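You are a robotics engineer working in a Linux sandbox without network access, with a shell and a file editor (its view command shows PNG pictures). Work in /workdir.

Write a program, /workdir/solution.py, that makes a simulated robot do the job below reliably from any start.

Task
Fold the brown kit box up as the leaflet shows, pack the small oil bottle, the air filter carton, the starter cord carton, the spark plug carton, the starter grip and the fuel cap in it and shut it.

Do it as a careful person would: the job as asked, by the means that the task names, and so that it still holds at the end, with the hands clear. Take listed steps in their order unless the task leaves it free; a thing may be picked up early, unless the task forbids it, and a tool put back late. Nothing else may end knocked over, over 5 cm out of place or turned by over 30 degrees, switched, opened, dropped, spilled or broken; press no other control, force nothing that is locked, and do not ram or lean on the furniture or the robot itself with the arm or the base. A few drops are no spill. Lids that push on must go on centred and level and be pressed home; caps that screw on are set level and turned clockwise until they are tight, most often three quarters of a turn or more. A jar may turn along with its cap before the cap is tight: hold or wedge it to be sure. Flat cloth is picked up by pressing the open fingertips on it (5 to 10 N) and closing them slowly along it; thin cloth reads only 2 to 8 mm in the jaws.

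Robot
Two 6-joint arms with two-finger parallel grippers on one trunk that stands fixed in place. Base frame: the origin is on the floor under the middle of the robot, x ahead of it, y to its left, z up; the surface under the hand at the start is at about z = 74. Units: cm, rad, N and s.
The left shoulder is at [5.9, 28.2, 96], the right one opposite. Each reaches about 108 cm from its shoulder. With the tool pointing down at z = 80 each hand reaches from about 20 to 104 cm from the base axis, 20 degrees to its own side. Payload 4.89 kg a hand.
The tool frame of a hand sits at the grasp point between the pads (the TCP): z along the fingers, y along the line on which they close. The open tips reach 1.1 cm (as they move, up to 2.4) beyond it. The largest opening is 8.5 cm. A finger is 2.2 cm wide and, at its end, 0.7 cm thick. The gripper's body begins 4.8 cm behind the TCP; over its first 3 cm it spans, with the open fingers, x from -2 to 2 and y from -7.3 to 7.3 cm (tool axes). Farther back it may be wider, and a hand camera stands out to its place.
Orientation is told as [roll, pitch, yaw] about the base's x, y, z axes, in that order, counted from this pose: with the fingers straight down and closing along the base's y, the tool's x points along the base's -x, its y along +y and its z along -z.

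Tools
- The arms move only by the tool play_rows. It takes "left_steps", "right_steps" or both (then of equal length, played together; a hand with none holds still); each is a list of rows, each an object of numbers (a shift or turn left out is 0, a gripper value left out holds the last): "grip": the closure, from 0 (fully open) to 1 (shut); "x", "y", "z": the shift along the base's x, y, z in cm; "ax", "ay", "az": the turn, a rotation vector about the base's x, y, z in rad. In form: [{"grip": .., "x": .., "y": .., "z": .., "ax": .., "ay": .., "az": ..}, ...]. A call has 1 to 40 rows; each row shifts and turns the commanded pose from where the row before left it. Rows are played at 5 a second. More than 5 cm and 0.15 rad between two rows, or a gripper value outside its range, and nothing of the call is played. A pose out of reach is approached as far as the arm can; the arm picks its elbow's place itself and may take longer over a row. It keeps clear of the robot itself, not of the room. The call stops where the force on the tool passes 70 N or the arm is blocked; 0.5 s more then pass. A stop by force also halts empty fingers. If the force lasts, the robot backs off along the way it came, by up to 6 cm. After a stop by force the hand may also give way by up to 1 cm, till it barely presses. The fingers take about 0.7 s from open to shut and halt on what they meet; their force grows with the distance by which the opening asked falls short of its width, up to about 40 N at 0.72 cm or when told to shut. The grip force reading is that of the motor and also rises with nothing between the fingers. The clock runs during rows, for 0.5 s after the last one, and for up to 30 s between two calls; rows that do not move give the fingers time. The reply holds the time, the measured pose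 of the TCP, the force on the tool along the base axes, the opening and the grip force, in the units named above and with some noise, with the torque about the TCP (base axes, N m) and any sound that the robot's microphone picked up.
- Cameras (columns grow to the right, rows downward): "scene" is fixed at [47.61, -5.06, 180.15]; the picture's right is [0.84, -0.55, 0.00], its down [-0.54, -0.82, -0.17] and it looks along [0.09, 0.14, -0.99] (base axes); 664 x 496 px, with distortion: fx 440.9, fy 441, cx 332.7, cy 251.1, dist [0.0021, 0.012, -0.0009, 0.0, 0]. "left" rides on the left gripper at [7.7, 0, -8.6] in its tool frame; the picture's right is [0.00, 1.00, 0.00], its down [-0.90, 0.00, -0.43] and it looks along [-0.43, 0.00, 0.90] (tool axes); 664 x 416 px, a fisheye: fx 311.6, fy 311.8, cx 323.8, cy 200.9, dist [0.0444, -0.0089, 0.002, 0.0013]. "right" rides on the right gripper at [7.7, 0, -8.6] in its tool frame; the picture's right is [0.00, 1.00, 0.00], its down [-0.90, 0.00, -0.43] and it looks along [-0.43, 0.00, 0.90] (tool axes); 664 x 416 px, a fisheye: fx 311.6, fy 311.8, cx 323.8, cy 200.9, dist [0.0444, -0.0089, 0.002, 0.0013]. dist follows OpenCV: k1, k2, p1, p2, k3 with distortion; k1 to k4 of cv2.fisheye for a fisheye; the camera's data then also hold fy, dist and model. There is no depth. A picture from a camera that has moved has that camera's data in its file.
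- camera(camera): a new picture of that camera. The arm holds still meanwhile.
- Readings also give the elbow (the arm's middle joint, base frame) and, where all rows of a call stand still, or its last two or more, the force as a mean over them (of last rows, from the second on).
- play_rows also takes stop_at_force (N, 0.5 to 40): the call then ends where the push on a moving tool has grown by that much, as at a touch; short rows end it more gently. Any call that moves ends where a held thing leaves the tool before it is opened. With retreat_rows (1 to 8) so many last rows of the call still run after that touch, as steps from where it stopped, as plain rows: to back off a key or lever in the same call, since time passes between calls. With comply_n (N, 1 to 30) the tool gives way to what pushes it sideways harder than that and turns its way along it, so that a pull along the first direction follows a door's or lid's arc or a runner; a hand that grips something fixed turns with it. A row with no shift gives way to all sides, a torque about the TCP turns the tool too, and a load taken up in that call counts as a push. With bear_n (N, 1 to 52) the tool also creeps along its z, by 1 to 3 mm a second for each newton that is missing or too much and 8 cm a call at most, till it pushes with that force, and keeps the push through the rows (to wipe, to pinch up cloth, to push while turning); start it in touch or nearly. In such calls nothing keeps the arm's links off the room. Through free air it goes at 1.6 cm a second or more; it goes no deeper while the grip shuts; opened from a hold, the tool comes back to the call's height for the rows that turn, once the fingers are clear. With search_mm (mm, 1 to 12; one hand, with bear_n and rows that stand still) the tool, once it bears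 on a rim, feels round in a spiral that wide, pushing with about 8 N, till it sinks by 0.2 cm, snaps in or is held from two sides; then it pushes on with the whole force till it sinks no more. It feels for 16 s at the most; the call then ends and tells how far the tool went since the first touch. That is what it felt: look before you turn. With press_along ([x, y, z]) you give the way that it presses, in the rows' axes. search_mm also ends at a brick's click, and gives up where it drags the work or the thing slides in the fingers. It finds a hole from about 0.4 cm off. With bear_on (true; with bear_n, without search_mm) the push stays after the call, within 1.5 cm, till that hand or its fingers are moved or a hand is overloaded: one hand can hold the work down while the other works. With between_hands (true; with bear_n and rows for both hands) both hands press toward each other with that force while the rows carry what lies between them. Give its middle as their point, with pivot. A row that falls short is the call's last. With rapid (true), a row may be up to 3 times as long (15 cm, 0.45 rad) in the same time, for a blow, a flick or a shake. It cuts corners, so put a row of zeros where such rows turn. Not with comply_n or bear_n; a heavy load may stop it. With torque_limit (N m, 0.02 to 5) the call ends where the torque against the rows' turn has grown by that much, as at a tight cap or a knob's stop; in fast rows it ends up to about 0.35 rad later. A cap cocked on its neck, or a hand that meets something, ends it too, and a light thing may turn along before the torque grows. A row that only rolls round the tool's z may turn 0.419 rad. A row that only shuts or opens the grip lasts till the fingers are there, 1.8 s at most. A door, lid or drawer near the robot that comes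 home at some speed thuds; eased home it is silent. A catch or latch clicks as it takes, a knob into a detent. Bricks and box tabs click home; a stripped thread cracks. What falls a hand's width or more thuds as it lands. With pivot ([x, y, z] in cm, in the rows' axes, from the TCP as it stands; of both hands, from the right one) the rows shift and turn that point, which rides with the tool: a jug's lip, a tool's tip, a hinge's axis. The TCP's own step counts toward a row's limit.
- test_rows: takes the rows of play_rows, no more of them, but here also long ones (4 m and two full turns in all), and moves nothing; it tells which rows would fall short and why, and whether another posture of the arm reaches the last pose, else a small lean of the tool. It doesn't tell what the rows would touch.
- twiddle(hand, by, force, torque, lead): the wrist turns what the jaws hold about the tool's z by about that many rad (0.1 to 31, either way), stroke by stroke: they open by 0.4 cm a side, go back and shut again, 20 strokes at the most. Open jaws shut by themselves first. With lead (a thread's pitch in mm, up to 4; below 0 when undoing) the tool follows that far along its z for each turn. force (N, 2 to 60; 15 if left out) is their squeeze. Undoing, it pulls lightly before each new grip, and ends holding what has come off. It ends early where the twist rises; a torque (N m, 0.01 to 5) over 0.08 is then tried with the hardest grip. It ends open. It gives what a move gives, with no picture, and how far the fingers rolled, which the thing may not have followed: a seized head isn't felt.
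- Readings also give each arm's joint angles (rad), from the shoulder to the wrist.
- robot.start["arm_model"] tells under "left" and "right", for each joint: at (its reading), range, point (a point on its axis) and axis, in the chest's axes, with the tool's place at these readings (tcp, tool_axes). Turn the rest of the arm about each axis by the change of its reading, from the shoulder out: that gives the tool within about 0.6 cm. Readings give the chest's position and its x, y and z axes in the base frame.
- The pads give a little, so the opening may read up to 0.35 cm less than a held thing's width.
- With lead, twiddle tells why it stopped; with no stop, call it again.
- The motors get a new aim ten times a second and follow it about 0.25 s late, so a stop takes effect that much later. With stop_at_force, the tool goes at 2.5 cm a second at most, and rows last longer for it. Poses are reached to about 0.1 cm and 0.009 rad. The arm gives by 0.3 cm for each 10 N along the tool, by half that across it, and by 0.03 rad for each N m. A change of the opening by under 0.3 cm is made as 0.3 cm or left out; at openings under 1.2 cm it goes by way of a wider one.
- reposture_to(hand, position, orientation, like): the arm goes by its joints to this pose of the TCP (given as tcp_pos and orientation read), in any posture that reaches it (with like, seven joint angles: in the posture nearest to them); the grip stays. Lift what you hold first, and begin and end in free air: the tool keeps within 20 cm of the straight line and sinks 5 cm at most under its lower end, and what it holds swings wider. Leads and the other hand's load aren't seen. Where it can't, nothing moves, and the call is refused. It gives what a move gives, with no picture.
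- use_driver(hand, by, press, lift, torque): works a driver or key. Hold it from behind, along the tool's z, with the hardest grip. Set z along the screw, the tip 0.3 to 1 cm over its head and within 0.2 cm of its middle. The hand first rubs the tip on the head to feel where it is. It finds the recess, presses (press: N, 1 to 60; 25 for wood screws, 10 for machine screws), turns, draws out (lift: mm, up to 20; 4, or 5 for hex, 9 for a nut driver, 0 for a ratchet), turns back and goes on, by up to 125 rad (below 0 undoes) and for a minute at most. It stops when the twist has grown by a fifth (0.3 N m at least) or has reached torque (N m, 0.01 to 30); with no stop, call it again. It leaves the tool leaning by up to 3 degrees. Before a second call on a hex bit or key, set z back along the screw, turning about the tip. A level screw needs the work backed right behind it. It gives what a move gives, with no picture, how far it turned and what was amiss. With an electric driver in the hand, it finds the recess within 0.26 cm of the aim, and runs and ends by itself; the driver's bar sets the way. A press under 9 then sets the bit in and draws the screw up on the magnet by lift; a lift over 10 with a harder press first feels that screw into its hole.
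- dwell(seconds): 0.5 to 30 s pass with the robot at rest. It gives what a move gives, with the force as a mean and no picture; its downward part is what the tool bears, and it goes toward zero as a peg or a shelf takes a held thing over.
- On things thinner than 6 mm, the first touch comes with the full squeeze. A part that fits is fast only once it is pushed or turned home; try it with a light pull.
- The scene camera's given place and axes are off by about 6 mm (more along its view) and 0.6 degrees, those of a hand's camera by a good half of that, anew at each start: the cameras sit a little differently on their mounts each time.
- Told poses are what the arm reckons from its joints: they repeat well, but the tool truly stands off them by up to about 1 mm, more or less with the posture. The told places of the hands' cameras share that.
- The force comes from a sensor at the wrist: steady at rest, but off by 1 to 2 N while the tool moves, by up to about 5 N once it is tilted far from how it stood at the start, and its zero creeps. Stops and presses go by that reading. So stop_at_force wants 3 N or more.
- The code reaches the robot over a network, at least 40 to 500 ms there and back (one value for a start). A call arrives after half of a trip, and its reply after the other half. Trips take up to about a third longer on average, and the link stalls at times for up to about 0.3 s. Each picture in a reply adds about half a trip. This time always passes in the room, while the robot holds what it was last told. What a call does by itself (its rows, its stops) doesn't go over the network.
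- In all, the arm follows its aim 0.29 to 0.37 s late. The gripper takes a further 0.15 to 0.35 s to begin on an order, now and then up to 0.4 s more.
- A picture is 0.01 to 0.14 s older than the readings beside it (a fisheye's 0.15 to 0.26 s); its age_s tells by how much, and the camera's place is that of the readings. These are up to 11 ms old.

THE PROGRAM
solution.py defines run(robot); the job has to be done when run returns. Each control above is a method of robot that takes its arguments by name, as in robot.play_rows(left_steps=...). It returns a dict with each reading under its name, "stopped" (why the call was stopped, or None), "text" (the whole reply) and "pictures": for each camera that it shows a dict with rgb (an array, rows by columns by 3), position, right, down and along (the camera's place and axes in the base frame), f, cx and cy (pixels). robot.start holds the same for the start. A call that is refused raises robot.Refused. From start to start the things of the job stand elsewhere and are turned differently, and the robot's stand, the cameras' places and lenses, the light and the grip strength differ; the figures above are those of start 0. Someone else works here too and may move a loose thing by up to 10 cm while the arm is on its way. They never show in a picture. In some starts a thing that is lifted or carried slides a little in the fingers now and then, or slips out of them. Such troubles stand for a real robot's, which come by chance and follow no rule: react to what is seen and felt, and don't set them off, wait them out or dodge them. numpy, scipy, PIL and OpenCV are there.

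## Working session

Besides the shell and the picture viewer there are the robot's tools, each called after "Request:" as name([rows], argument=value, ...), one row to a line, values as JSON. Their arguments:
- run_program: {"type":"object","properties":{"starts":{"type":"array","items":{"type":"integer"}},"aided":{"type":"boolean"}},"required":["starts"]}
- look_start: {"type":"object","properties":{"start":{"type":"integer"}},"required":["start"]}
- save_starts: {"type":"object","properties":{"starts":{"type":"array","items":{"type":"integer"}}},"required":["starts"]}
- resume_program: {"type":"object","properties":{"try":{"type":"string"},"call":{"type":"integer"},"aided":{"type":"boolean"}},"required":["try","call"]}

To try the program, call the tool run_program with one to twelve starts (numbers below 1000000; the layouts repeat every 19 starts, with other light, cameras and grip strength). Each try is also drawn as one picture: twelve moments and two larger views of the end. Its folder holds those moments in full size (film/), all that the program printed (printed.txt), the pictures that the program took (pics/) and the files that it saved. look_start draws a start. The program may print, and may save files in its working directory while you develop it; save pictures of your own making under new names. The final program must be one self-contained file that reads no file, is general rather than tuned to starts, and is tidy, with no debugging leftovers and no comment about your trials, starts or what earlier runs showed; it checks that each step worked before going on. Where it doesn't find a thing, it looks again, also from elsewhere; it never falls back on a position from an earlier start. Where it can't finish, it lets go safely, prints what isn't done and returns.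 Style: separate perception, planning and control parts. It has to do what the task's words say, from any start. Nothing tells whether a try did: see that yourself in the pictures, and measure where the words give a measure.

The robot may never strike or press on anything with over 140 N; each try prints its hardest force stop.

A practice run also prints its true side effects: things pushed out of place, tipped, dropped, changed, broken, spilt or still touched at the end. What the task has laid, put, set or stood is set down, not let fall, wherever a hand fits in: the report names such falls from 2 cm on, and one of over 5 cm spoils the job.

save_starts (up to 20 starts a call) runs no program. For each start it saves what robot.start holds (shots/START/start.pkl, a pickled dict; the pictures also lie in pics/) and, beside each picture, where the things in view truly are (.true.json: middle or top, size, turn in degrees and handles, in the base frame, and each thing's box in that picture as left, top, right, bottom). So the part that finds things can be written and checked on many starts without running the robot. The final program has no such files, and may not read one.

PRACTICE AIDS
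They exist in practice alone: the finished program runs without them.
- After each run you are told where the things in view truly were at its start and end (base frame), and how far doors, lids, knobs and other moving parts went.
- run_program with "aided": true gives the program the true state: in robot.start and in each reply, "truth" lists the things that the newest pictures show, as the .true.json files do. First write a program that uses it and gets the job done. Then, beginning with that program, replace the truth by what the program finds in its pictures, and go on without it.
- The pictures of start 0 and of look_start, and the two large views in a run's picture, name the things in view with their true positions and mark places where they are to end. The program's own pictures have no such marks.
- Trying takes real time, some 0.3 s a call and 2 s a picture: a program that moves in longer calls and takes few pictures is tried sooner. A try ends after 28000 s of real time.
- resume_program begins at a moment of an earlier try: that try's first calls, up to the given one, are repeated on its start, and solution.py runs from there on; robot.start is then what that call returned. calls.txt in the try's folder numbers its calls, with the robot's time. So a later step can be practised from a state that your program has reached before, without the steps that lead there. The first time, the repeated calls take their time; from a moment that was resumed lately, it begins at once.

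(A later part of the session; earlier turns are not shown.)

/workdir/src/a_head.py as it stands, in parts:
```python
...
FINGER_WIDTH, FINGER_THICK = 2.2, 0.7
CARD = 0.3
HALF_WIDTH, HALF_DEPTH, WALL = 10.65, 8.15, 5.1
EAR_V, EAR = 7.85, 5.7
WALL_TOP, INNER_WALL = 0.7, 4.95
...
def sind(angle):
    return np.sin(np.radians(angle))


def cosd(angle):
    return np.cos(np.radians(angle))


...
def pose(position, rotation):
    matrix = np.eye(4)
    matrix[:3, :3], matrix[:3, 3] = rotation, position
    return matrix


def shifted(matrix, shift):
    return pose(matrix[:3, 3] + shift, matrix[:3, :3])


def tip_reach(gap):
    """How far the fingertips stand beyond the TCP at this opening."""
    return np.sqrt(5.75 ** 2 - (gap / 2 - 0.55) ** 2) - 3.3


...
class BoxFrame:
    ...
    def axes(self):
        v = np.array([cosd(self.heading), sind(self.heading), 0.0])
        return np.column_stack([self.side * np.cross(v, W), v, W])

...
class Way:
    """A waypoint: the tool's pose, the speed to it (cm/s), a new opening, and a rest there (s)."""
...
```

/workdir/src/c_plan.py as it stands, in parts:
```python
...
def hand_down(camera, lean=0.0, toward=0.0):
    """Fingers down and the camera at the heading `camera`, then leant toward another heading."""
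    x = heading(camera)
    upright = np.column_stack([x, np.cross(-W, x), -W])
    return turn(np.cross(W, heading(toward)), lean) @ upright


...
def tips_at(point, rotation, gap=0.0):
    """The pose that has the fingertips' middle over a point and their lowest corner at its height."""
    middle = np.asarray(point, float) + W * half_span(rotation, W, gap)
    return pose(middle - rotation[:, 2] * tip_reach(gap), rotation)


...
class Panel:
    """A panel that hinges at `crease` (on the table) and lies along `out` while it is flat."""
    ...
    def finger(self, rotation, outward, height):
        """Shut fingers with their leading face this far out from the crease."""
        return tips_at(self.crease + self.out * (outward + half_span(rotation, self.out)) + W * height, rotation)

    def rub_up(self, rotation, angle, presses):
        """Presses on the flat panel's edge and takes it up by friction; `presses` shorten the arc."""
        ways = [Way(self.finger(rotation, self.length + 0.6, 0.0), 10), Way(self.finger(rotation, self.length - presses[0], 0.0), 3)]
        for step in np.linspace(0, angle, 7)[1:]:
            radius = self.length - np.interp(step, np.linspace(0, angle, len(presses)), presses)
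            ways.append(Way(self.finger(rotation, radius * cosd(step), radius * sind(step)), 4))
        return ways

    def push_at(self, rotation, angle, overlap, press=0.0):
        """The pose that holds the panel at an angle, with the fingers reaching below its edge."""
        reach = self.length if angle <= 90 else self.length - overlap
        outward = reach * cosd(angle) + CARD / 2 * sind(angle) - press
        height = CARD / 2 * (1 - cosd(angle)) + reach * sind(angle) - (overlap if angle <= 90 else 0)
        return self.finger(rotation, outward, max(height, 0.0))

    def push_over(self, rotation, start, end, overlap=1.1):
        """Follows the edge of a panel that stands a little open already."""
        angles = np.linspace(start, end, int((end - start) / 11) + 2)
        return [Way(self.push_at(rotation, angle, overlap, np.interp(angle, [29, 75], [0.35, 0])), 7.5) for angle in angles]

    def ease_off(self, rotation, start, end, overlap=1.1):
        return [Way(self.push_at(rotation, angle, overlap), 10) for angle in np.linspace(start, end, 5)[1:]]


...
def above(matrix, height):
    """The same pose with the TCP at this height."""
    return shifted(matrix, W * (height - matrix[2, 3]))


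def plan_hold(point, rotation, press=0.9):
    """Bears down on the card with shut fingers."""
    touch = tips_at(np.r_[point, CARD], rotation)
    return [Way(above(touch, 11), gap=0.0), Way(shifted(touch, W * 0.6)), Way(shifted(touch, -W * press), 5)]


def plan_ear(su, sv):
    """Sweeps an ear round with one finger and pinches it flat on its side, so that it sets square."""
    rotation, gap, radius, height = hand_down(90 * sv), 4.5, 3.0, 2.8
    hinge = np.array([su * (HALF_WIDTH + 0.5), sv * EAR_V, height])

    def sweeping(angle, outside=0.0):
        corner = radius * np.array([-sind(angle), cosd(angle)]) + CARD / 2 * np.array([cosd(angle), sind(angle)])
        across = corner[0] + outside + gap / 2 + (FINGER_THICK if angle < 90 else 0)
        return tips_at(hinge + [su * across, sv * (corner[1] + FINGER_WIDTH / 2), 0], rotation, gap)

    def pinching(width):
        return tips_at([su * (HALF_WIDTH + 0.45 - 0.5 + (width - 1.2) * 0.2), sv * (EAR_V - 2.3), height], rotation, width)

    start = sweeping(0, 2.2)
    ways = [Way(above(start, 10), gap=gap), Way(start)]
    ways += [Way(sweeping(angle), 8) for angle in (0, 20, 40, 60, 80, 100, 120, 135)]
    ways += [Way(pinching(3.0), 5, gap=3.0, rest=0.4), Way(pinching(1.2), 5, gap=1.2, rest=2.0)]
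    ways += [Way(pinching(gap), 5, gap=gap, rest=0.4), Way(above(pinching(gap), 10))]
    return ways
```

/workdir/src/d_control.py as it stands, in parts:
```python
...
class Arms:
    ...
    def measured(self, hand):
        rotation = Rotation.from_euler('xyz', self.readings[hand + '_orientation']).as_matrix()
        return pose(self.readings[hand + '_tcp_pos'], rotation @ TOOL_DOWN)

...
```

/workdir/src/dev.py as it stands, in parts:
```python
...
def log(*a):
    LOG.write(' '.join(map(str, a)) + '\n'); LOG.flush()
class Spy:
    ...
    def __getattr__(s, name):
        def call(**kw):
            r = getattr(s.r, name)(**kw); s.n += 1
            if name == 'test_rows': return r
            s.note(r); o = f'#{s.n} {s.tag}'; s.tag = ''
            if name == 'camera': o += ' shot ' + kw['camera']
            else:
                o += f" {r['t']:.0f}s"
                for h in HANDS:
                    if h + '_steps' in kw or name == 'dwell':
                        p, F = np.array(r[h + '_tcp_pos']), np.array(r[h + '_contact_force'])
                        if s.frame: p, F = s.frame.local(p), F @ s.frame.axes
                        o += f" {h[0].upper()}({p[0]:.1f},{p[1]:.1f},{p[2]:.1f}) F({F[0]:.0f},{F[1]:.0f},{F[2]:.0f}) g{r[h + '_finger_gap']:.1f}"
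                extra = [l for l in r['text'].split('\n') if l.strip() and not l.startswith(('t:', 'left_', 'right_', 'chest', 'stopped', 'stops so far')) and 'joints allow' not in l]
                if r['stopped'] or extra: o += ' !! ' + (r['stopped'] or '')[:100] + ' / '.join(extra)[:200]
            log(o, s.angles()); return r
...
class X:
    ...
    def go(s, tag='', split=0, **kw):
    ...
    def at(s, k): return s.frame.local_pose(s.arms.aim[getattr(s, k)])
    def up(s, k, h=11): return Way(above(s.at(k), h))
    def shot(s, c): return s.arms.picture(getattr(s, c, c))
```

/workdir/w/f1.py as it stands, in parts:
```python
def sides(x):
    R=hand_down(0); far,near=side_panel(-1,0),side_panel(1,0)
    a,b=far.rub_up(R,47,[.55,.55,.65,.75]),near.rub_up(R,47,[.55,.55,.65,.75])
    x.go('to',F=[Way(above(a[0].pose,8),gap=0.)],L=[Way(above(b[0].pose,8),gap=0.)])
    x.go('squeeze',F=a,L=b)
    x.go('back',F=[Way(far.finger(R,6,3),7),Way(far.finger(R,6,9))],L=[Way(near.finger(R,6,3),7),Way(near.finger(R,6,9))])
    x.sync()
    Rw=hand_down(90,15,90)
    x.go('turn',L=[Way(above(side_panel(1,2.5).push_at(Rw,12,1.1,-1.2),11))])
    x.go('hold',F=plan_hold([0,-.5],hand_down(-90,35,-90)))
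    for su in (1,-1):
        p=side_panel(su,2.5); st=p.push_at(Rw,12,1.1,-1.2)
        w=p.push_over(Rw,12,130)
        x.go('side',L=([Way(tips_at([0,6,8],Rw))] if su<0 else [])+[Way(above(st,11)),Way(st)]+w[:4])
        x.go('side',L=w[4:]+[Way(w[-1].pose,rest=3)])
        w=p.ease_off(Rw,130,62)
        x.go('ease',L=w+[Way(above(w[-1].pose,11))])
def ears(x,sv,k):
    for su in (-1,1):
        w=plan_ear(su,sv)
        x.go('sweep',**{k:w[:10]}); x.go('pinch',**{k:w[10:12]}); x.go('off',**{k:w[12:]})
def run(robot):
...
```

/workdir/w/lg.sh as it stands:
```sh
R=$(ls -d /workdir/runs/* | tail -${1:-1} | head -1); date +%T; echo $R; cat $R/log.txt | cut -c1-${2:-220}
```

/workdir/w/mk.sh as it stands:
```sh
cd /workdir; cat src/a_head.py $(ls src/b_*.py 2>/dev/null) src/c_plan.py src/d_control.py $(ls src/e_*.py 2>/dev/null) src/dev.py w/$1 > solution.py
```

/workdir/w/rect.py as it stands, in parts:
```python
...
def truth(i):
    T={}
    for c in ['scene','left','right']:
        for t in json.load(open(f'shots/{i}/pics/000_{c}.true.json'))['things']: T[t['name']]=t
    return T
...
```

```bash
cd /workdir; cat runs/012_start1/log.txt | sed 's/ e\[[^]]*\]//g; s/  */ /g; s/ g0.0//g; s/\[ /[/g; s/ [a-z]*=-\?0\b//g' | cut -c1-200; cat runs/012_start1/printed.txt | tail -3
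```

```text
#1 3.0 L p[-17.93 -0.01 7.43] F[0.09 -0.21 0.1 ] R p[18.08 0.02 7.35] F[0.19 -0.11 0.4 ] box [68.8, 8.1, 74.1] -176.0 t0 |
#2 4.4 L p[-17.26 -0.07 2.4 ] F[-0.2 0.01 1.2 ] R p[17.28 0.03 2.38] F[0.51 0.16 0.5 ] box [68.8, 8.1, 74.1] -176.0 t0 |
#3 7.8 pre L p[-15.22 -0.15 6.31] F[-12.6 -1.02 8.3 ] R p[15.37 -0.05 5.81] F[18.8 2.19 10.2 ] box [68.9, 8.2, 74.1] -176.0 t0 | rs=42 ls=49
#4 9.0 back L p[-17.49 -0.05 5.45] F[0.3 -0.02 0.6 ] R p[17.54 0.04 5.4 ] F[0.21 0.09 0. ] box [68.8, 8.2, 74.2] -176.0 t0 | ls=21 rs=16
#5 11.3 L p[-5.02 -4.01 6.37] F[1.54 -0.91 0.9 ] R p[17.83 2.7 2.63] F[-0.84 -0.54 0.2 ] box [68.8, 8.2, 74.2] -176.0 t0 | rs=16 ls=21
#6 13.0 L p[-5.07 -3.98 2.32] F[7.77 -0.64 24.1 ] box [68.8, 8.2, 74.1] -176.0 t0 | rs=16 ls=21
#7 16.0 70 R p[13.77 2.71 6.41] F[2.69 -0.29 -1.8 ] box [68.9, 8.2, 74.1] -176.0 t0 | rs=67 ls=21
#8 17.8 back R p[17.08 2.73 3.32] F[-0.61 -0.06 -0.1 ] box [68.9, 8.2, 74.1] -176.0 t0 | rs=32 ls=21
#9 21.6 120 R p[9.98 2.7 6.35] F[2.23 0.35 1.6 ] box [68.9, 8.2, 74.1] -176.0 t0 | rs=115 ls=21
#10 23.6 back R p[16.11 2.7 5.1 ] F[-0.55 -0.66 -0.1 ] box [68.9, 8.2, 74.1] -176.0 t0 | rs=58 ls=21
#11 27.6 150 R p[8.51 2.67 5.14] F[3.97 0.93 8.9 ] box [68.9, 8.2, 74.1] -176.0 t0 | rs=141 rbe=-12 ls=21
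#12 30.8 back R p[15.16 2.6 5.81] F[-0.65 -0.76 0.2 ] box [68.9, 8.2, 74.1] -176.0 t0 | rs=73 ls=21
#13 35.2 180 R p[7.86 2.66 3.8 ] F[10.63 2.87 24.6 ] box [68.9, 8.2, 74.1] -176.0 t0 | rs=161 rbe=-79 ls=21 rfe=-79
#14 38.0 back R p[14.01 2.66 6.33] F[-0.73 -0.35 -0.1 ] box [69.0, 8.2, 74.1] -176.0 t0 | rs=85 rbe=-38 ls=21 rfe=-38
#15 44.6 R p[14. 2.66 6.32] F[-1.14 -0.52 -0.3 ] 
#16 52.4 180 R p[7.89 2.66 3.78] F[10.81 2.65 24.7 ] box [69.0, 8.2, 74.1] -176.0 t0 | rs=162 rbe=-79 ls=21 rfe=-79
#17 55.0 back R p[14.06 2.67 6.29] F[-0.92 -0.24 0.1 ] box [69.0, 8.2, 74.1] -176.0 t0 | rs=95 rbe=-44 ls=21 rfe=-44
#18 61.7 R p[14.05 2.67 6.29] F[-0.92 -0.24 0.2 ] 
#19 78.3 R p[14.05 2.67 6.29] F[-1.03 -0.33 0.3 ] 
 #20 shot scene box [69.0, 8.2, 74.1] -176.0 t0 | rs=95 rbe=-44 ls=21 rfe=-44
```

```bash
cd /workdir; python - <<'EOF'
s=open('src/c_plan.py').read()
i=s.index('def plan_ear')
s=s[:i]+'''def plan_ear(su, sv, pinch=1.7):
    """Sweeps an ear round with one finger and pinches it toward its side, so that it sets square."""
    rotation, gap, radius, height = hand_down(90 * sv), 5.0, 3.0, 2.8

    def jaws(outward, along, width):
        return tips_at([su * (HALF_WIDTH + outward), sv * (EAR_V + along), height], rotation, width)

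    def sweeping(angle):
        return jaws(0.2 + gap / 2 + FINGER_THICK * cosd(angle) - radius * sind(angle), radius * cosd(angle) + FINGER_WIDTH / 2, gap)

    start = shifted(sweeping(0), su * U * 2.4)
    ways = [Way(above(start, 10), gap=gap), Way(start)]
    ways += [Way(sweeping(angle), 9) for angle in (0, 25, 50, 75, 90)]
    ways += [Way(jaws(-0.3, -0.1, gap), 7), Way(jaws(-1.6, -0.4, gap), 7)]
    ways += [Way(jaws(-1.0, -1.3, 3.2), 5, gap=3.2), Way(jaws(0.35 - pinch / 2, -2.3, pinch), 3, gap=pinch, rest=1.4)]
    ways += [Way(jaws(-0.9, -2.3, gap), 5, gap=gap, rest=0.2), Way(above(jaws(-0.9, -2.3, gap), 10))]
    return ways


def slope(angle):
    """The direction of a front panel that stands at this angle to its flat place."""
    return -V * cosd(angle) + W * sind(angle)


def wall_top(angle):
    return np.array([0.0, -HALF_DEPTH, CARD / 2]) + WALL * slope(angle)


def forking(wall, bend, depth, gap):
    """The jaws round the inner wall, their tips `depth` from the front wall's top."""
    tips = wall_top(wall) + depth * slope(wall + bend)
    rotation = hand_down(0, 90 - wall - bend, -90)
    return pose(tips - rotation[:, 2] * tip_reach(gap), rotation)


def rolling(wall, bend, lean, gap, radius=3.6):
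    """The inner finger's tip on the inner wall, which is bent from the front wall by `bend`."""
    rotation = hand_down(0, lean, -90)
    along, normal = slope(wall + bend), slope(wall + bend - 90)
    contact = wall_top(wall) + WALL_TOP * slope(wall + min(bend, 90)) + (radius - WALL_TOP) * along + CARD / 2 * normal
    inward = -rotation[:, 1]
    corner = gap / 2 + (FINGER_THICK if inward @ normal < 0 else 0)
    return pose(contact - inward * corner - rotation[:, 2] * tip_reach(gap), rotation)
'''
open('src/c_plan.py','w').write(s)
s=open('w/f1.py').read()
s=s.replace("p.push_over(Rw,12,130)","p.push_over(Rw,12,148)").replace("rest=3)","rest=4)").replace("ease_off(Rw,130,62)","ease_off(Rw,148,70)")
s=s.replace("x.go('sweep',**{k:w[:10]}); x.go('pinch',**{k:w[10:12]}); x.go('off',**{k:w[12:]})","x.go('sweep',**{k:w[:9]}); x.go('pinch',**{k:w[9:11]}); x.go('off',**{k:w[11:]})")
s=s[:s.index('def run')]
s+='''
def bend_inner(x):
    R=hand_down(0); p=Panel(np.array([0,-13.45,0.]),-V,5.45)
    w=p.rub_up(R,47,[.55,.55,.65,.75])
    x.go('to',F=[Way(above(w[0].pose,6),gap=0.),w[0]])
    x.go('lift',F=w[1:],split=3)
    x.go('over',F=[Way(p.push_at(R,a,1.3,.2),6) for a in (65,80,95,105)],split=2)
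    x.go('back',F=[Way(p.push_at(R,a,1.3),8) for a in (80,60,40)]+[Way(p.finger(R,7,4))])
def fork(x):
    x.go('tofork',F=[Way(forking(0,50,8,3),gap=3.)])
    x.go('in',F=[Way(forking(0,50,2.6,3),10)])
    x.go('shut',F=[Way(forking(0,50,2.6,.7),gap=.7,rest=.6)])
    x.go('raise',F=[Way(forking(a,b,2.6,.7),6) for a,b in ((10,45),(20,40),(35,35),(50,28),(65,22),(80,18),(88,15))],split=1)
    x.go('rest',F=[Way(x.at('F'),rest=2)])
    x.go('down',F=[Way(forking(a,b,2.6,.7),8) for a,b in ((70,22),(52,28))])
    x.go('out',F=[Way(forking(52,28,2.6,4.5),gap=4.5,rest=.4),Way(forking(52,28,7.5,4.5),12)])
def run(robot):
    x=X(robot); sides(x); x.shot('F'); ears(x,1,'L')
    x.go('swap',F=[x.up('F',12),Way(tips_at([0,-14,10],hand_down(-90)))])
    x.go('hold',L=plan_hold([0,2],hand_down(90,25,90))); x.shot('L')
    ears(x,-1,'F')
    x.go('away',F=[Way(tips_at([0,-22,12],hand_down(0)),gap=0.)]); x.shot('F')
    bend_inner(x); fork(x); x.shot('scene')
'''
open('w/f3.py','w').write(s)
EOF
sh w/mk.sh f3.py; python w/fake.py 1
```

```text
call 46: clear (np.float64(4.4), 0, (26, 25)) reach 0.0 j7 0.36 low 5.0
call 47: clear (np.float64(4.4), 0, (26, 25)) reach 0.0 j7 0.36 low 5.0
calls 50 time 111.20000000000002
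```

```bash
cd /workdir; sed -i 's/(50,28),(65,22),(80,18),(88,15)/(50,27),(65,20),(80,12),(88,8)/; s/plan_hold(\[0,2\],hand_down(90,25,90))/plan_hold([0,2.3],hand_down(90,26,90))/' w/f3.py; sh w/mk.sh f3.py; python w/fake.py 1
```

```text
calls 50 time 111.20000000000002
```

Request:
run_program(starts=[1], aided=true)

```text
start 1: the program ran to its end; ended at 116 s after 50 calls; force stops 0; side effects: kit box is still touched; picture: runs/016_start1/film.png
truly, at the start (base frame, cm): brown kit box middle [68.8, 8.1, 74.1], turned -176.0 degrees; small oil bottle middle [52.2, -22.7, 75.0], turned 149.0 degrees; brown kit box inside top [68.8, 8.0, 74.3], turned -176.0 degrees; air filter carton middle [66.3, 44.5, 75.0], turned 85.0 degrees; starter cord carton middle [68.0, 34.6, 75.0], turned 164.0 degrees; spark plug carton middle [53.7, 37.6, 75.1], turned 40.0 degrees; starter grip middle [59.1, -34.7, 74.9], turned 82.0 degrees; fuel cap middle [86.4, -24.9, 75.0], turned 152.0 degrees; brown kit box lid flap middle [70.9, -22.5, 74.1], turned to 0.0 degrees (shut 90.0, open 0.0); brown kit box right lid wing middle [58.1, -13.9, 74.1], turned to 0.0 degrees (shut 90.0, open 0.0); brown kit box lid middle [70.2, -12.7, 74.1], turned to 0.0 degrees (shut 90.0, open 0.0); brown kit box left lid wing middle [82.4, -12.2, 74.1], turned to 0.0 degrees (shut 90.0, open 0.0); brown kit box inner wall middle [67.7, 24.6, 74.1], turned to -0.0 degrees (shut 90.0, open 0.0); brown kit box back wall middle [69.5, -2.6, 74.1], turned to -0.0 degrees (shut 90.0, open 0.0); brown kit box right back ear middle [56.3, -3.4, 74.1], turned to 0.0 degrees (shut 90.0, open 0.0); brown kit box wall top middle [67.9, 21.7, 74.1], turned to -0.0 degrees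 (shut 90.0, open 0.0)
truly, at the end (base frame, cm): brown kit box middle [69.0, 8.0, 74.1], turned -176.0 degrees; small oil bottle middle [52.2, -22.7, 75.0], turned 149.0 degrees; brown kit box inside top [69.0, 7.8, 74.3], turned -176.0 degrees; air filter carton middle [66.3, 44.5, 75.0], turned 85.0 degrees; starter cord carton middle [68.0, 34.6, 75.0], turned 164.0 degrees; spark plug carton middle [53.7, 37.6, 75.1], turned 40.0 degrees; starter grip middle [59.1, -34.7, 74.9], turned 82.0 degrees; fuel cap middle [86.4, -24.9, 75.0], turned 152.0 degrees; brown kit box back wall middle [69.8, -2.7, 74.1], turned to 0.1 degrees (shut 90.0, open 0.0); brown kit box left back ear middle [78.1, 0.7, 77.4], turned to 88.8 degrees (shut 90.0, open 0.0); brown kit box right back ear middle [60.9, -0.6, 77.4], turned to 86.8 degrees (shut 90.0, open 0.0); brown kit box inner wall middle [67.9, 23.4, 76.3], turned to 45.0 degrees (shut 90.0, open 0.0); brown kit box left side middle [80.3, 8.8, 76.6], turned to 74.9 degrees (shut 90.0, open 0.0); brown kit box right side middle [57.6, 7.2, 76.6], turned to 72.2 degrees (shut 90.0, open 0.0); brown kit box wall top middle [68.1, 21.6, 74.2], turned to 7.6 degrees (shut 90.0, open 0.0); brown kit box front wall middle [68.3, 18.7, 74.2], turned to 0.3 degrees (shut 90.0, open 0.0)
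truly, parts that move: brown kit box lid flap turns from 90 (shut) to 0 (open) degrees: 0 at the start, 0 to 0 on the way, 0 at the end; brown kit box right lid wing turns from 90 (shut) to 0 (open) degrees: 0 at the start, 0 to 0 on the way, 0 at the end; brown kit box lid turns from 90 (shut) to 0 (open) degrees: 0 at the start, 0 to 0 on the way, 0 at the end; brown kit box left lid wing turns from 90 (shut) to 0 (open) degrees: 0 at the start, 0 to 0 on the way, 0 at the end; brown kit box inner wall turns from 90 (shut) to 0 (open) degrees: -0 at the start, -0 to 91.9 on the way, 45 at the end; brown kit box back wall turns from 90 (shut) to 0 (open) degrees: -0 at the start, -0 to 0.1 on the way, 0.1 at the end; brown kit box right back ear turns from 90 (shut) to 0 (open) degrees: 0 at the start, -4.7 to 159.1 on the way, 86.8 at the end; brown kit box wall top turns from 90 (shut) to 0 (open) degrees: -0 at the start, -0 to 22.6 on the way, 7.6 at the end
```

```bash
cd /workdir; sh w/lg.sh
```

```text
06:48:32
/workdir/runs/016_start1
#1 to 3s L(-17.5,-0.0,8.1) F(-0,-0,0) g0.0 R(17.4,-0.0,8.0) F(-0,0,0) g0.0 box=(68.8, 8.1, 74.1, -176.0, 0)
#2 squeeze 6s L(-15.3,-0.1,6.3) F(-13,-1,8) g0.0 R(15.3,-0.1,5.9) F(18,2,10) g0.0 rs=42 ls=48 box=(68.9, 8.2, 74.1, -176.0, 0)
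#3 back 8s L(-17.8,0.0,11.5) F(0,-0,0) g0.0 R(17.7,0.0,11.4) F(0,0,-0) g0.0 ls=20 rs=16 box=(68.8, 8.2, 74.2, -176.0, 0)
#4 turn 11s R(17.6,3.1,11.0) F(-1,-0,0) g0.0 
#5 hold 15s L(-0.1,-1.9,2.8) F(6,-1,21) g0.0 box=(68.8, 8.2, 74.1, -176.0, 0)
#6 side 17s R(15.2,3.2,4.9) F(5,-0,-0) g0.0 rs=45 box=(69.1, 8.2, 74.1, -176.0, 0)
#7 side 24s R(8.1,3.1,5.2) F(3,-1,4) g0.0 rs=137 rbe=-5 rfe=-5
#8 ease 26s R(13.3,3.2,11.0) F(-0,-0,-0) g0.0 rs=78 rbe=-1 rfe=-1
#9 side 30s R(-15.1,3.4,5.2) F(-6,2,0) g0.0 ls=54 box=(68.8, 8.2, 74.1, -176.0, 0)
#10 side 37s R(-8.2,3.2,5.3) F(-6,-1,4) g0.0 ls=139 lbe=-9 lfe=-9
#11 ease 40s R(-13.2,3.1,11.0) F(-1,-1,-0) g0.0 ls=80 lbe=-1 lfe=-1
#12  shot left 
#13 sweep 44s R(-9.0,7.4,4.9) F(0,0,0) g5.0 lbe=111 ls=87
#14 pinch 48s R(-10.1,5.6,5.2) F(-0,0,-0) g1.7 lbe=158 ls=89
#15 off 50s R(-9.7,5.6,10.0) F(1,-0,-0) g5.0 lbe=89 ls=74 box=(68.8, 8.1, 74.1, -176.0, 0)
#16 sweep 54s R(9.1,7.5,4.9) F(1,0,-0) g5.0 rbe=111 rs=84 box=(68.9, 8.1, 74.1, -176.0, 0)
#17 pinch 57s R(10.1,5.6,5.2) F(1,0,-1) g1.7 rbe=159 rs=87
#18 off 58s R(9.8,5.6,9.9) F(0,-0,-0) g5.0 rbe=87 rs=72
#19 swap 61s L(-0.0,-14.0,12.4) F(0,-0,0) g0.0 
#20 hold 63s R(-0.1,3.3,2.8) F(4,0,19) g0.0 box=(68.9, 8.2, 74.1, -176.0, 0)
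#21  shot right 
#22 sweep 67s L(-9.0,-7.5,4.9) F(-1,-1,1) g5.0 lfe=109 ls=86
#23 pinch 71s L(-10.1,-5.6,5.2) F(-1,-0,0) g1.6 lfe=159 ls=90
#24 off 72s L(-9.6,-5.6,10.0) F(-0,-0,-0) g5.0 lfe=88 ls=75
#25 sweep 77s L(9.1,-7.5,4.9) F(1,-1,0) g5.0 rfe=110 rs=84
#26 pinch 80s L(10.2,-5.5,5.2) F(0,-1,1) g1.7 rfe=159 rs=86
#27 off 81s L(9.8,-5.5,10.0) F(0,-1,-0) g5.0 rfe=87 rs=72
#28 away 84s L(0.1,-21.9,14.4) F(0,0,0) g0.0 
#29  shot left 
#30 to 86s L(0.1,-20.1,2.4) F(-0,-0,1) g0.0 
#31 lift0 88s L(0.1,-19.2,3.7) F(0,-10,0) g0.0 iw=3 wt=3 fw=3
#32 lift3 89s L(0.0,-18.2,5.5) F(1,-14,4) g0.0 iw=13 wt=13 fw=4 box=(69.0, 8.0, 74.1, -176.0, 0)
#33 lift6 90s L(0.0,-17.7,6.0) F(0,-11,4) g0.0 iw=17 wt=23 fw=1
#34 over0 92s L(0.0,-15.2,7.3) F(3,-8,17) g0.0 iw=59 wt=18 fw=0
#35 over2 93s L(0.0,-13.0,6.9) F(2,-2,8) g0.0 iw=92 wt=16
#36 back 95s L(0.1,-21.1,6.3) F(0,-0,0) g0.0 iw=34 wt=6
#37 tofork 97s L(0.1,-19.9,8.0) F(2,-1,0) g3.0 
#38 in 99s L(0.1,-16.4,3.9) F(2,-1,1) g3.0 
#39 shut 101s L(0.1,-16.5,3.9) F(2,-2,1) g0.8 iw=42 wt=8
#40 raise0 102s L(0.1,-16.0,5.1) F(2,-2,-1) g0.8 iw=46 wt=9 fw=6
#41 raise1 103s L(0.1,-15.4,6.2) F(1,-2,-1) g0.8 iw=54 wt=11 fw=8
#42 raise2 104s L(0.1,-14.0,7.7) F(1,-3,-0) g0.8 iw=65 wt=14 fw=11
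#43 raise3 106s L(0.1,-12.5,9.0) F(0,-1,1) g0.8 iw=45 wt=8 fw=0
#44 raise4 107s L(0.1,-10.7,9.8) F(0,-1,0) g0.8 
#45 raise5 108s L(0.1,-8.9,10.2) F(0,0,0) g0.8 
#46 raise6 109s L(0.1,-7.8,10.2) F(0,-1,0) g0.8 
#47 rest 112s L(0.1,-7.8,10.2) F(0,-0,0) g0.8 
#48 down 114s L(0.1,-12.1,9.1) F(1,0,1) g0.8 
#49 out 116s L(0.2,-12.9,13.7) F(1,-1,-0) g4.5 
#50  shot scene 
```

```bash
cd /workdir; cat > w/f4.py <<'EOF'
def bend_inner(x):
    R=hand_down(0); p=Panel(np.array([0,-13.26,0.]),-V,5.65)
    w=p.rub_up(R,72,[.55,.55,.6,.55,.5,.45,.5])
    x.go('to',F=[Way(above(w[0].pose,6),gap=0.),w[0]])
    x.go('lift',F=w[1:],split=2)
    x.go('over',F=[Way(p.push_at(R,a,h),6) for a,h in ((85,.9),(105,1.3))],split=1)
    x.go('back',F=[Way(p.push_at(R,a,1.3),8) for a in (80,60,40)]+[Way(p.finger(R,7,4))])
def fork(x,d=2.2):
    x.go('tofork',F=[Way(forking(0,48,8,3),gap=3.)])
    x.go('in',F=[Way(forking(0,48,d+.15,3),10),Way(forking(0,48,d,1.5),gap=1.5,rest=.2)])
    x.go('shut',F=[Way(forking(0,48,d,.3),gap=0,rest=.8)])
    x.go('raise',F=[Way(forking(a,b,d,.3),6) for a,b in ((10,45),(20,40),(35,35),(50,27),(65,20),(80,12),(88,8))],split=1)
    x.go('rest',F=[Way(x.at('F'),rest=2)])
    x.go('down',F=[Way(forking(a,b,d,.3),8) for a,b in ((70,20),(52,28))])
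    x.go('out',F=[Way(forking(52,28,d,4.5),gap=4.5,rest=.4),Way(forking(52,28,7.5,4.5),12)])
def run(robot):
    x=X(robot)
    bend_inner(x); fork(x); x.shot('F'); x.shot('scene')
EOF
sh w/mk.sh f4.py
```

```text
(no output)
```

Request:
resume_program(try="runs/016_start1", call=29, aided=true)

```text
start 1: the program ran to its end; ended at 120 s after 23 calls; force stops 0; side effects: kit box is still touched; picture: runs/017_start1/film.png
truly, at the start (base frame, cm): brown kit box middle [68.8, 8.1, 74.1], turned -176.0 degrees; small oil bottle middle [52.2, -22.7, 75.0], turned 149.0 degrees; brown kit box inside top [68.8, 8.0, 74.3], turned -176.0 degrees; air filter carton middle [66.3, 44.5, 75.0], turned 85.0 degrees; starter cord carton middle [68.0, 34.6, 75.0], turned 164.0 degrees; spark plug carton middle [53.7, 37.6, 75.1], turned 40.0 degrees; starter grip middle [59.1, -34.7, 74.9], turned 82.0 degrees; fuel cap middle [86.4, -24.9, 75.0], turned 152.0 degrees; brown kit box lid flap middle [70.9, -22.5, 74.1], turned to 0.0 degrees (shut 90.0, open 0.0); brown kit box right lid wing middle [58.1, -13.9, 74.1], turned to 0.0 degrees (shut 90.0, open 0.0); brown kit box lid middle [70.2, -12.7, 74.1], turned to 0.0 degrees (shut 90.0, open 0.0); brown kit box left lid wing middle [82.4, -12.2, 74.1], turned to 0.0 degrees (shut 90.0, open 0.0); brown kit box inner wall middle [67.7, 24.6, 74.1], turned to -0.0 degrees (shut 90.0, open 0.0); brown kit box back wall middle [69.5, -2.6, 74.1], turned to -0.0 degrees (shut 90.0, open 0.0); brown kit box right back ear middle [56.3, -3.4, 74.1], turned to 0.0 degrees (shut 90.0, open 0.0); brown kit box wall top middle [67.9, 21.7, 74.1], turned to -0.0 degrees (shut 90.0, open 0.0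)
truly, at the end (base frame, cm): brown kit box middle [69.0, 8.1, 74.1], turned -176.0 degrees; small oil bottle middle [52.2, -22.7, 75.0], turned 149.0 degrees; brown kit box inside top [69.0, 7.9, 74.3], turned -176.0 degrees; air filter carton middle [66.3, 44.5, 75.0], turned 85.0 degrees; starter cord carton middle [68.0, 34.6, 75.0], turned 164.0 degrees; spark plug carton middle [53.7, 37.6, 75.1], turned 40.0 degrees; starter grip middle [59.1, -34.7, 74.9], turned 82.0 degrees; fuel cap middle [86.4, -24.9, 75.0], turned 152.0 degrees; brown kit box inner wall middle [68.2, 20.6, 80.8], turned to 1.7 degrees (shut 90.0, open 0.0); brown kit box back wall middle [69.8, -2.6, 74.1], turned to 0.1 degrees (shut 90.0, open 0.0); brown kit box wall top middle [68.2, 20.0, 78.1], turned to 29.5 degrees (shut 90.0, open 0.0); brown kit box left back ear middle [78.1, 0.8, 77.4], turned to 88.8 degrees (shut 90.0, open 0.0); brown kit box right back ear middle [60.9, -0.4, 77.4], turned to 86.7 degrees (shut 90.0, open 0.0); brown kit box left side middle [80.3, 8.9, 76.6], turned to 74.9 degrees (shut 90.0, open 0.0); brown kit box right side middle [57.6, 7.3, 76.6], turned to 72.2 degrees (shut 90.0, open 0.0); brown kit box front wall middle [68.3, 18.1, 76.0], turned to 44.8 degrees (shut 90.0, open 0.0)
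truly, parts that move: brown kit box lid flap turns from 90 (shut) to 0 (open) degrees: 0 at the start, 0 to 0 on the way, 0 at the end; brown kit box right lid wing turns from 90 (shut) to 0 (open) degrees: 0 at the start, 0 to 0 on the way, 0 at the end; brown kit box lid turns from 90 (shut) to 0 (open) degrees: 0 at the start, 0 to 0 on the way, 0 at the end; brown kit box left lid wing turns from 90 (shut) to 0 (open) degrees: 0 at the start, 0 to 0 on the way, 0 at the end; brown kit box inner wall turns from 90 (shut) to 0 (open) degrees: -0 at the start, -2.8 to 16.7 on the way, 1.7 at the end; brown kit box back wall turns from 90 (shut) to 0 (open) degrees: -0 at the start, -0 to 0.1 on the way, 0.1 at the end; brown kit box right back ear turns from 90 (shut) to 0 (open) degrees: 0 at the start, -4.7 to 159.1 on the way, 86.7 at the end; brown kit box wall top turns from 90 (shut) to 0 (open) degrees: -0 at the start, -0 to 85.3 on the way, 29.5 at the end
```

```bash
cd /workdir; sh w/lg.sh
```

```text
06:54:38
/workdir/runs/017_start1
#1 to 86s L(-0.0,-20.3,2.5) F(-0,-0,1) g0.0 lbe=89 rbe=87 ls=75 rs=72 box=(68.9, 8.2, 74.1, -176.0, 0)
#2 lift0 88s L(0.0,-19.2,3.5) F(-1,-7,0) g0.0 iw=2 wt=2 fw=3
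#3 lift2 90s L(-0.0,-18.5,5.5) F(0,-12,2) g0.0 iw=10 wt=11 fw=6 box=(69.0, 8.1, 74.1, -176.0, 0)
#4 lift4 91s L(-0.0,-16.9,7.1) F(-1,-8,4) g0.0 iw=16 wt=37 fw=2
#5 lift6 92s L(-0.0,-15.8,7.5) F(2,-6,6) g0.0 wt=52 fw=0
#6 over0 93s L(0.0,-14.8,7.8) F(1,-7,12) g0.0 wt=62
#7 over1 95s L(-0.0,-13.0,7.5) F(3,-2,15) g0.0 iw=17 wt=85 rfe=87 lfe=88
#8 back 97s L(0.0,-21.0,6.4) F(0,-0,1) g0.0 iw=3 wt=32
#9 tofork 99s L(0.0,-20.2,7.9) F(2,-1,1) g3.0 
#10 in 101s L(-0.0,-16.3,3.6) F(2,-1,1) g1.5 iw=4 wt=37
#11 shut 104s L(0.0,-16.3,3.7) F(2,-0,1) g0.3 iw=5 wt=42 fw=1
#12 raise0 105s L(-0.0,-15.8,4.7) F(4,-2,-2) g0.3 fw=9
#13 raise1 106s L(-0.0,-15.2,5.8) F(-1,-2,-4) g0.3 iw=3 wt=38 fw=19
#14 raise2 108s L(-0.0,-13.9,7.4) F(2,-3,-4) g0.3 iw=2 wt=35 fw=33
#15 raise3 109s L(-0.0,-12.6,8.5) F(-0,-4,-2) g0.3 iw=1 wt=30 fw=47
#16 raise4 110s L(-0.0,-10.8,9.3) F(1,-4,-2) g0.3 iw=0 wt=24 fw=62
#17 raise5 111s L(-0.0,-9.0,9.8) F(1,-5,0) g0.3 iw=-2 wt=18 fw=77
#18 raise6 112s L(-0.0,-8.0,9.9) F(1,-5,0) g0.3 iw=-3 wt=16 fw=84 rfe=88
#19 rest 115s L(-0.0,-8.0,9.9) F(1,-4,0) g0.3 wt=15
#20 down 117s L(-0.1,-12.1,8.8) F(0,-2,1) g0.3 iw=1 wt=28 fw=51 rfe=87
#21 out 120s L(-0.0,-13.0,13.7) F(1,-0,-0) g4.5 iw=2 wt=30 fw=45
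#22  shot left 
#23  shot scene 
```

```bash
cd /workdir; python - <<'EOF'
s=open('w/f4.py').read()
s=s[:s.index('def run')]
s=s.replace("x.go('lift',F=w[1:],split=2)","x.go('lift',F=w[1:])").replace("((85,.9),(105,1.3))],split=1)","((85,.7),(105,.9))])").replace("(88,8))],split=1)","(88,8))])")
s+='''
def roll(x):
    st=shifted(rolling(45,32,15,4.5),-V*2.2)
    x.go('toroll',F=[Way(above(st,14.5)),Way(st)])
    x.go('roll',F=[Way(rolling(*a),6) for a in ((50,35,15,4.5),(62,45,15,4.5),(75,52,18,4.5),(88,62,20,4.5),(90,76,20,4.5),(90,90,20,4.5))],split=1)
    x.shot('L')
    g0=4.5
    for b,l,g in ((105,15,4.1),(120,10,3.6),(145,0,2.7),(165,0,1.8),(180,0,1.2)):
        p=rolling(90,b,l,g)
        x.go(f'b{b}',F=[Way(p,5),Way(p,gap=g,rest=.4)])
    x.go('squeeze',F=[Way(shifted(p,V*.1),gap=0.,rest=1)])
    x.shot('L')
    x.go('open',F=[Way(p,gap=3.,rest=.6)])
    x.go('up',F=[x.up('F',16)])
def run(robot):
    x=X(robot)
    bend_inner(x); fork(x); roll(x); x.shot('F'); x.shot('scene')
'''
open('w/f5.py','w').write(s)
EOF
sh w/mk.sh f5.py; tail -3 runs/017_start1/calls.txt
```

```text
50 119.8 s play_rows
51 119.9 s camera
52 120.1 s camera
```

Request:
resume_program(try="runs/016_start1", call=29, aided=true)

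```text
start 1: the program ran to its end; ended at 136 s after 30 calls; force stops 0; side effects: kit box is still touched; picture: runs/018_start1/film.png
truly, at the start (base frame, cm): brown kit box middle [68.8, 8.1, 74.1], turned -176.0 degrees; small oil bottle middle [52.2, -22.7, 75.0], turned 149.0 degrees; brown kit box inside top [68.8, 8.0, 74.3], turned -176.0 degrees; air filter carton middle [66.3, 44.5, 75.0], turned 85.0 degrees; starter cord carton middle [68.0, 34.6, 75.0], turned 164.0 degrees; spark plug carton middle [53.7, 37.6, 75.1], turned 40.0 degrees; starter grip middle [59.1, -34.7, 74.9], turned 82.0 degrees; fuel cap middle [86.4, -24.9, 75.0], turned 152.0 degrees; brown kit box lid flap middle [70.9, -22.5, 74.1], turned to 0.0 degrees (shut 90.0, open 0.0); brown kit box right lid wing middle [58.1, -13.9, 74.1], turned to 0.0 degrees (shut 90.0, open 0.0); brown kit box lid middle [70.2, -12.7, 74.1], turned to 0.0 degrees (shut 90.0, open 0.0); brown kit box left lid wing middle [82.4, -12.2, 74.1], turned to 0.0 degrees (shut 90.0, open 0.0); brown kit box inner wall middle [67.7, 24.6, 74.1], turned to -0.0 degrees (shut 90.0, open 0.0); brown kit box back wall middle [69.5, -2.6, 74.1], turned to -0.0 degrees (shut 90.0, open 0.0); brown kit box right back ear middle [56.3, -3.4, 74.1], turned to 0.0 degrees (shut 90.0, open 0.0); brown kit box wall top middle [67.9, 21.7, 74.1], turned to -0.0 degrees (shut 90.0, open 0.0)
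truly, at the end (base frame, cm): brown kit box middle [69.0, 8.2, 74.1], turned -176.0 degrees; small oil bottle middle [52.2, -22.7, 75.0], turned 149.0 degrees; brown kit box inside top [69.0, 8.0, 74.3], turned -176.0 degrees; air filter carton middle [66.3, 44.5, 75.0], turned 85.0 degrees; starter cord carton middle [68.0, 34.6, 75.0], turned 164.0 degrees; spark plug carton middle [53.7, 37.6, 75.1], turned 40.0 degrees; starter grip middle [59.1, -34.7, 74.9], turned 82.0 degrees; fuel cap middle [86.4, -24.9, 75.0], turned 152.0 degrees; brown kit box back wall middle [69.7, -2.5, 74.1], turned to 0.1 degrees (shut 90.0, open 0.0); brown kit box left back ear middle [78.1, 0.9, 77.4], turned to 88.8 degrees (shut 90.0, open 0.0); brown kit box right back ear middle [60.8, -0.4, 77.4], turned to 86.7 degrees (shut 90.0, open 0.0); brown kit box left side middle [80.2, 9.0, 76.6], turned to 74.9 degrees (shut 90.0, open 0.0); brown kit box right side middle [57.5, 7.4, 76.6], turned to 72.2 degrees (shut 90.0, open 0.0); brown kit box left front ear middle [76.9, 16.7, 77.4], turned to 87.9 degrees (shut 90.0, open 0.0); brown kit box right front ear middle [59.8, 15.5, 77.5], turned to 86.7 degrees (shut 90.0, open 0.0); brown kit box front wall middle [68.2, 18.9, 74.1], turned to -0.0 degrees (shut 90.0, open 0.0)
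truly, parts that move: brown kit box lid flap turns from 90 (shut) to 0 (open) degrees: 0 at the start, 0 to 0 on the way, 0 at the end; brown kit box right lid wing turns from 90 (shut) to 0 (open) degrees: 0 at the start, 0 to 0 on the way, 0 at the end; brown kit box lid turns from 90 (shut) to 0 (open) degrees: 0 at the start, 0 to 0 on the way, 0 at the end; brown kit box left lid wing turns from 90 (shut) to 0 (open) degrees: 0 at the start, 0 to 0 on the way, 0 at the end; brown kit box inner wall turns from 90 (shut) to 0 (open) degrees: -0 at the start, -0 to -0 on the way, -0 at the end; brown kit box back wall turns from 90 (shut) to 0 (open) degrees: -0 at the start, -0 to 0.1 on the way, 0.1 at the end; brown kit box right back ear turns from 90 (shut) to 0 (open) degrees: 0 at the start, 0 to 86.8 on the way, 86.7 at the end; brown kit box wall top turns from 90 (shut) to 0 (open) degrees: -0 at the start, -0 to -0 on the way, -0 at the end
```

```bash
cd /workdir; sh w/lg.sh
```

```text
06:57:20
/workdir/runs/018_start1
#1 to 86s L(0.0,-20.3,2.4) F(-0,-0,1) g0.0 lbe=89 rbe=87 ls=75 rs=72 box=(68.9, 8.2, 74.1, -176.0, 0)
#2 lift 90s L(0.1,-15.6,7.3) F(-0,-1,0) g0.0 
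#3 over 91s L(0.0,-12.9,7.3) F(0,-1,0) g0.0 rfe=87 lfe=88
#4 back 94s L(-0.0,-21.0,6.4) F(0,-0,0) g0.0 
#5 tofork 96s L(0.0,-20.2,7.9) F(2,-1,0) g3.0 
#6 in 98s L(0.0,-16.4,3.7) F(2,-1,1) g1.5 
#7 shut 100s L(-0.0,-16.3,3.6) F(3,-1,1) g0.0 
#8 raise 104s L(0.0,-7.8,9.9) F(-0,-0,-0) g0.0 
#9 rest 107s L(0.0,-7.8,9.9) F(0,-1,-0) g0.0 
#10 down 109s L(-0.0,-12.1,8.8) F(0,-0,0) g0.0 
#11 out 111s L(-0.0,-13.0,13.8) F(0,-0,0) g4.6 
#12 toroll 112s L(0.0,-18.3,8.6) F(1,-1,1) g4.6 
#13 roll0 114s L(-0.0,-15.3,9.0) F(0,-1,1) g4.6 
#14 roll1 115s L(0.0,-13.1,9.5) F(1,-1,0) g4.6 
#15 roll2 116s L(0.0,-10.9,9.2) F(1,-1,0) g4.6 
#16 roll3 117s L(0.1,-8.8,8.3) F(1,-1,1) g4.6 
#17 roll4 118s L(0.0,-7.5,7.6) F(1,-1,1) g4.6 
#18 roll5 120s L(-0.0,-7.4,6.7) F(1,-1,1) g4.6 
#19  shot right 
#20 b105 122s L(0.0,-7.2,6.3) F(1,-1,1) g4.2 
#21 b120 124s L(0.0,-7.1,5.9) F(0,-0,1) g3.6 
#22 b145 126s L(0.0,-7.0,5.3) F(0,0,1) g2.8 box=(69.0, 8.2, 74.1, -176.0, 0)
#23 b165 128s L(0.1,-7.5,4.9) F(-0,-0,1) g1.9 
#24 b180 130s L(0.0,-7.9,4.8) F(0,0,1) g1.2 
#25 squeeze 132s L(0.0,-7.8,4.8) F(0,0,0) g0.0 
#26  shot right 
#27 open 134s L(-0.0,-7.9,4.8) F(0,-0,0) g3.0 
#28 up 135s L(0.1,-7.9,15.9) F(0,-0,0) g3.0 
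#29  shot left 
#30  shot scene 
```

```bash
cd /workdir; python - <<'EOF'
s=open('w/f5.py').read()
i=s.index('def fork')
s='''
def bend_inner(x):
    R=hand_down(0); p=Panel(np.array([0,-13.26,0.]),-V,5.65)
    st=p.finger(R,6.3,-.05)
    x.go('to',F=[Way(above(st,6),gap=0.),Way(st,10),Way(p.finger(R,5.5,-.05),3)])
    pa=[float(a) for a in x.frame.axes@V]
    x.go('bear',F=[Way(x.at('F'),rest=1)],bear_n=14,press_along=pa)
    log(x.spy.lastr['text'][-400:])
    x.go('still',F=[Way(x.at('F'),rest=.2)])
    x.go('bear',F=[Way(x.at('F'),rest=1)]+[Way(p.finger(R,5.5*cosd(a),5.5*sind(a)),4) for a in (8,16,24,32,40)],bear_n=14,press_along=pa)
    x.go('still',F=[Way(x.at('F'),rest=.2)])
    x.arms.aim[x.F]=x.arms.measured(x.F)
    x.go('over',F=[Way(p.push_at(R,a,h),6) for a,h in ((60,.5),(75,.6),(85,.7),(105,.9))],split=1)
    x.go('back',F=[Way(p.push_at(R,a,1.3),8) for a in (80,60,40)]+[Way(p.finger(R,7,4))])
    x.arms.aim[x.F]=x.arms.measured(x.F)
    if x.spy.truth['wall top']['now']+x.spy.truth['inner wall']['now']<25: raise RuntimeError
'''+s[i:]
open('w/f5.py','w').write(s)
s=open('src/dev.py').read()
s=s.replace("s.n += 1\n","s.n += 1; s.lastr = r\n",1)
open('src/dev.py','w').write(s)
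EOF
sh w/mk.sh f5.py
```

```text
(no output)
```

Request:
resume_program(try="runs/016_start1", call=29, aided=true)

```text
start 1: the program crashed; ended at 141 s after 33 calls; force stops 0; side effects: kit box is still touched; kit box front is still touched; kit box inner is still touched; picture: runs/019_start1/film.png
truly, at the start (base frame, cm): brown kit box middle [68.8, 8.1, 74.1], turned -176.0 degrees; small oil bottle middle [52.2, -22.7, 75.0], turned 149.0 degrees; brown kit box inside top [68.8, 8.0, 74.3], turned -176.0 degrees; air filter carton middle [66.3, 44.5, 75.0], turned 85.0 degrees; starter cord carton middle [68.0, 34.6, 75.0], turned 164.0 degrees; spark plug carton middle [53.7, 37.6, 75.1], turned 40.0 degrees; starter grip middle [59.1, -34.7, 74.9], turned 82.0 degrees; fuel cap middle [86.4, -24.9, 75.0], turned 152.0 degrees; brown kit box lid flap middle [70.9, -22.5, 74.1], turned to 0.0 degrees (shut 90.0, open 0.0); brown kit box right lid wing middle [58.1, -13.9, 74.1], turned to 0.0 degrees (shut 90.0, open 0.0); brown kit box lid middle [70.2, -12.7, 74.1], turned to 0.0 degrees (shut 90.0, open 0.0); brown kit box left lid wing middle [82.4, -12.2, 74.1], turned to 0.0 degrees (shut 90.0, open 0.0); brown kit box inner wall middle [67.7, 24.6, 74.1], turned to -0.0 degrees (shut 90.0, open 0.0); brown kit box back wall middle [69.5, -2.6, 74.1], turned to -0.0 degrees (shut 90.0, open 0.0); brown kit box right back ear middle [56.3, -3.4, 74.1], turned to 0.0 degrees (shut 90.0, open 0.0); brown kit box wall top middle [67.9, 21.7, 74.1], turned to -0.0 degrees (shut 90.0, open 0.0)
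truly, at the end (base frame, cm): brown kit box middle [69.1, 8.2, 74.1], turned -176.0 degrees; small oil bottle middle [52.2, -22.7, 75.0], turned 149.0 degrees; brown kit box inside top [69.1, 8.0, 74.3], turned -176.0 degrees; air filter carton middle [66.3, 44.5, 75.0], turned 85.0 degrees; starter cord carton middle [68.0, 34.6, 75.0], turned 164.0 degrees; spark plug carton middle [53.7, 37.6, 75.1], turned 40.0 degrees; starter grip middle [59.1, -34.7, 74.9], turned 82.0 degrees; fuel cap middle [86.4, -24.9, 75.0], turned 152.0 degrees; brown kit box wall top middle [68.6, 16.4, 79.3], turned to 77.5 degrees (shut 90.0, open 0.0); brown kit box inner wall middle [68.7, 13.6, 78.9], turned to 29.5 degrees (shut 90.0, open 0.0); brown kit box front wall middle [68.6, 16.5, 76.7], turned to 85.3 degrees (shut 90.0, open 0.0); brown kit box back wall middle [69.8, -2.5, 74.2], turned to 0.0 degrees (shut 90.0, open 0.0); brown kit box right front ear middle [60.9, 14.5, 76.6], turned to 109.9 degrees (shut 90.0, open 0.0); brown kit box right back ear middle [62.0, -0.3, 76.6], turned to 86.7 degrees (shut 90.0, open 0.0); brown kit box left back ear middle [77.4, 0.8, 76.7], turned to 88.8 degrees (shut 90.0, open 0.0); brown kit box left front ear middle [76.4, 15.7, 76.7], turned to 105.5 degrees (shut 90.0, open 0.0)
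truly, parts that move: brown kit box lid flap turns from 90 (shut) to 0 (open) degrees: 0 at the start, 0 to 0 on the way, 0 at the end; brown kit box right lid wing turns from 90 (shut) to 0 (open) degrees: 0 at the start, 0 to 0 on the way, 0 at the end; brown kit box lid turns from 90 (shut) to 0 (open) degrees: 0 at the start, 0 to 0 on the way, 0 at the end; brown kit box left lid wing turns from 90 (shut) to 0 (open) degrees: 0 at the start, 0 to 0 on the way, 0 at the end; brown kit box inner wall turns from 90 (shut) to 0 (open) degrees: -0 at the start, -1.3 to 30 on the way, 29.5 at the end; brown kit box back wall turns from 90 (shut) to 0 (open) degrees: -0 at the start, -0 to 0.1 on the way, 0 at the end; brown kit box right back ear turns from 90 (shut) to 0 (open) degrees: 0 at the start, 0 to 86.8 on the way, 86.7 at the end; brown kit box wall top turns from 90 (shut) to 0 (open) degrees: -0 at the start, -0 to 86.8 on the way, 77.5 at the end
Traceback (most recent call last):
  File "solution.py", line 398, in run
    bend_inner(x); fork(x); roll(x); x.shot('F'); x.shot('scene')
                            ~~~~^^^
  File "solution.py", line 394, in roll
    x.go('open',F=[Way(p,gap=3.,rest=.6)])
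    ~~~~^^^^^^^^^^^^^^^^^^^^^^^^^^^^^^^^^^
  File "solution.py", line 354, in go
    return s.arms.follow(paths, **kw)
           ~~~~~~~~~~~~~^^^^^^^^^^^^^
  File "solution.py", line 299, in follow
    raise Trouble(reply['stopped'] or short[0])
<run_path>.Trouble: stopped in row 3 (left hand): the held thing left the tool; the commanded pose is now the measured one
```

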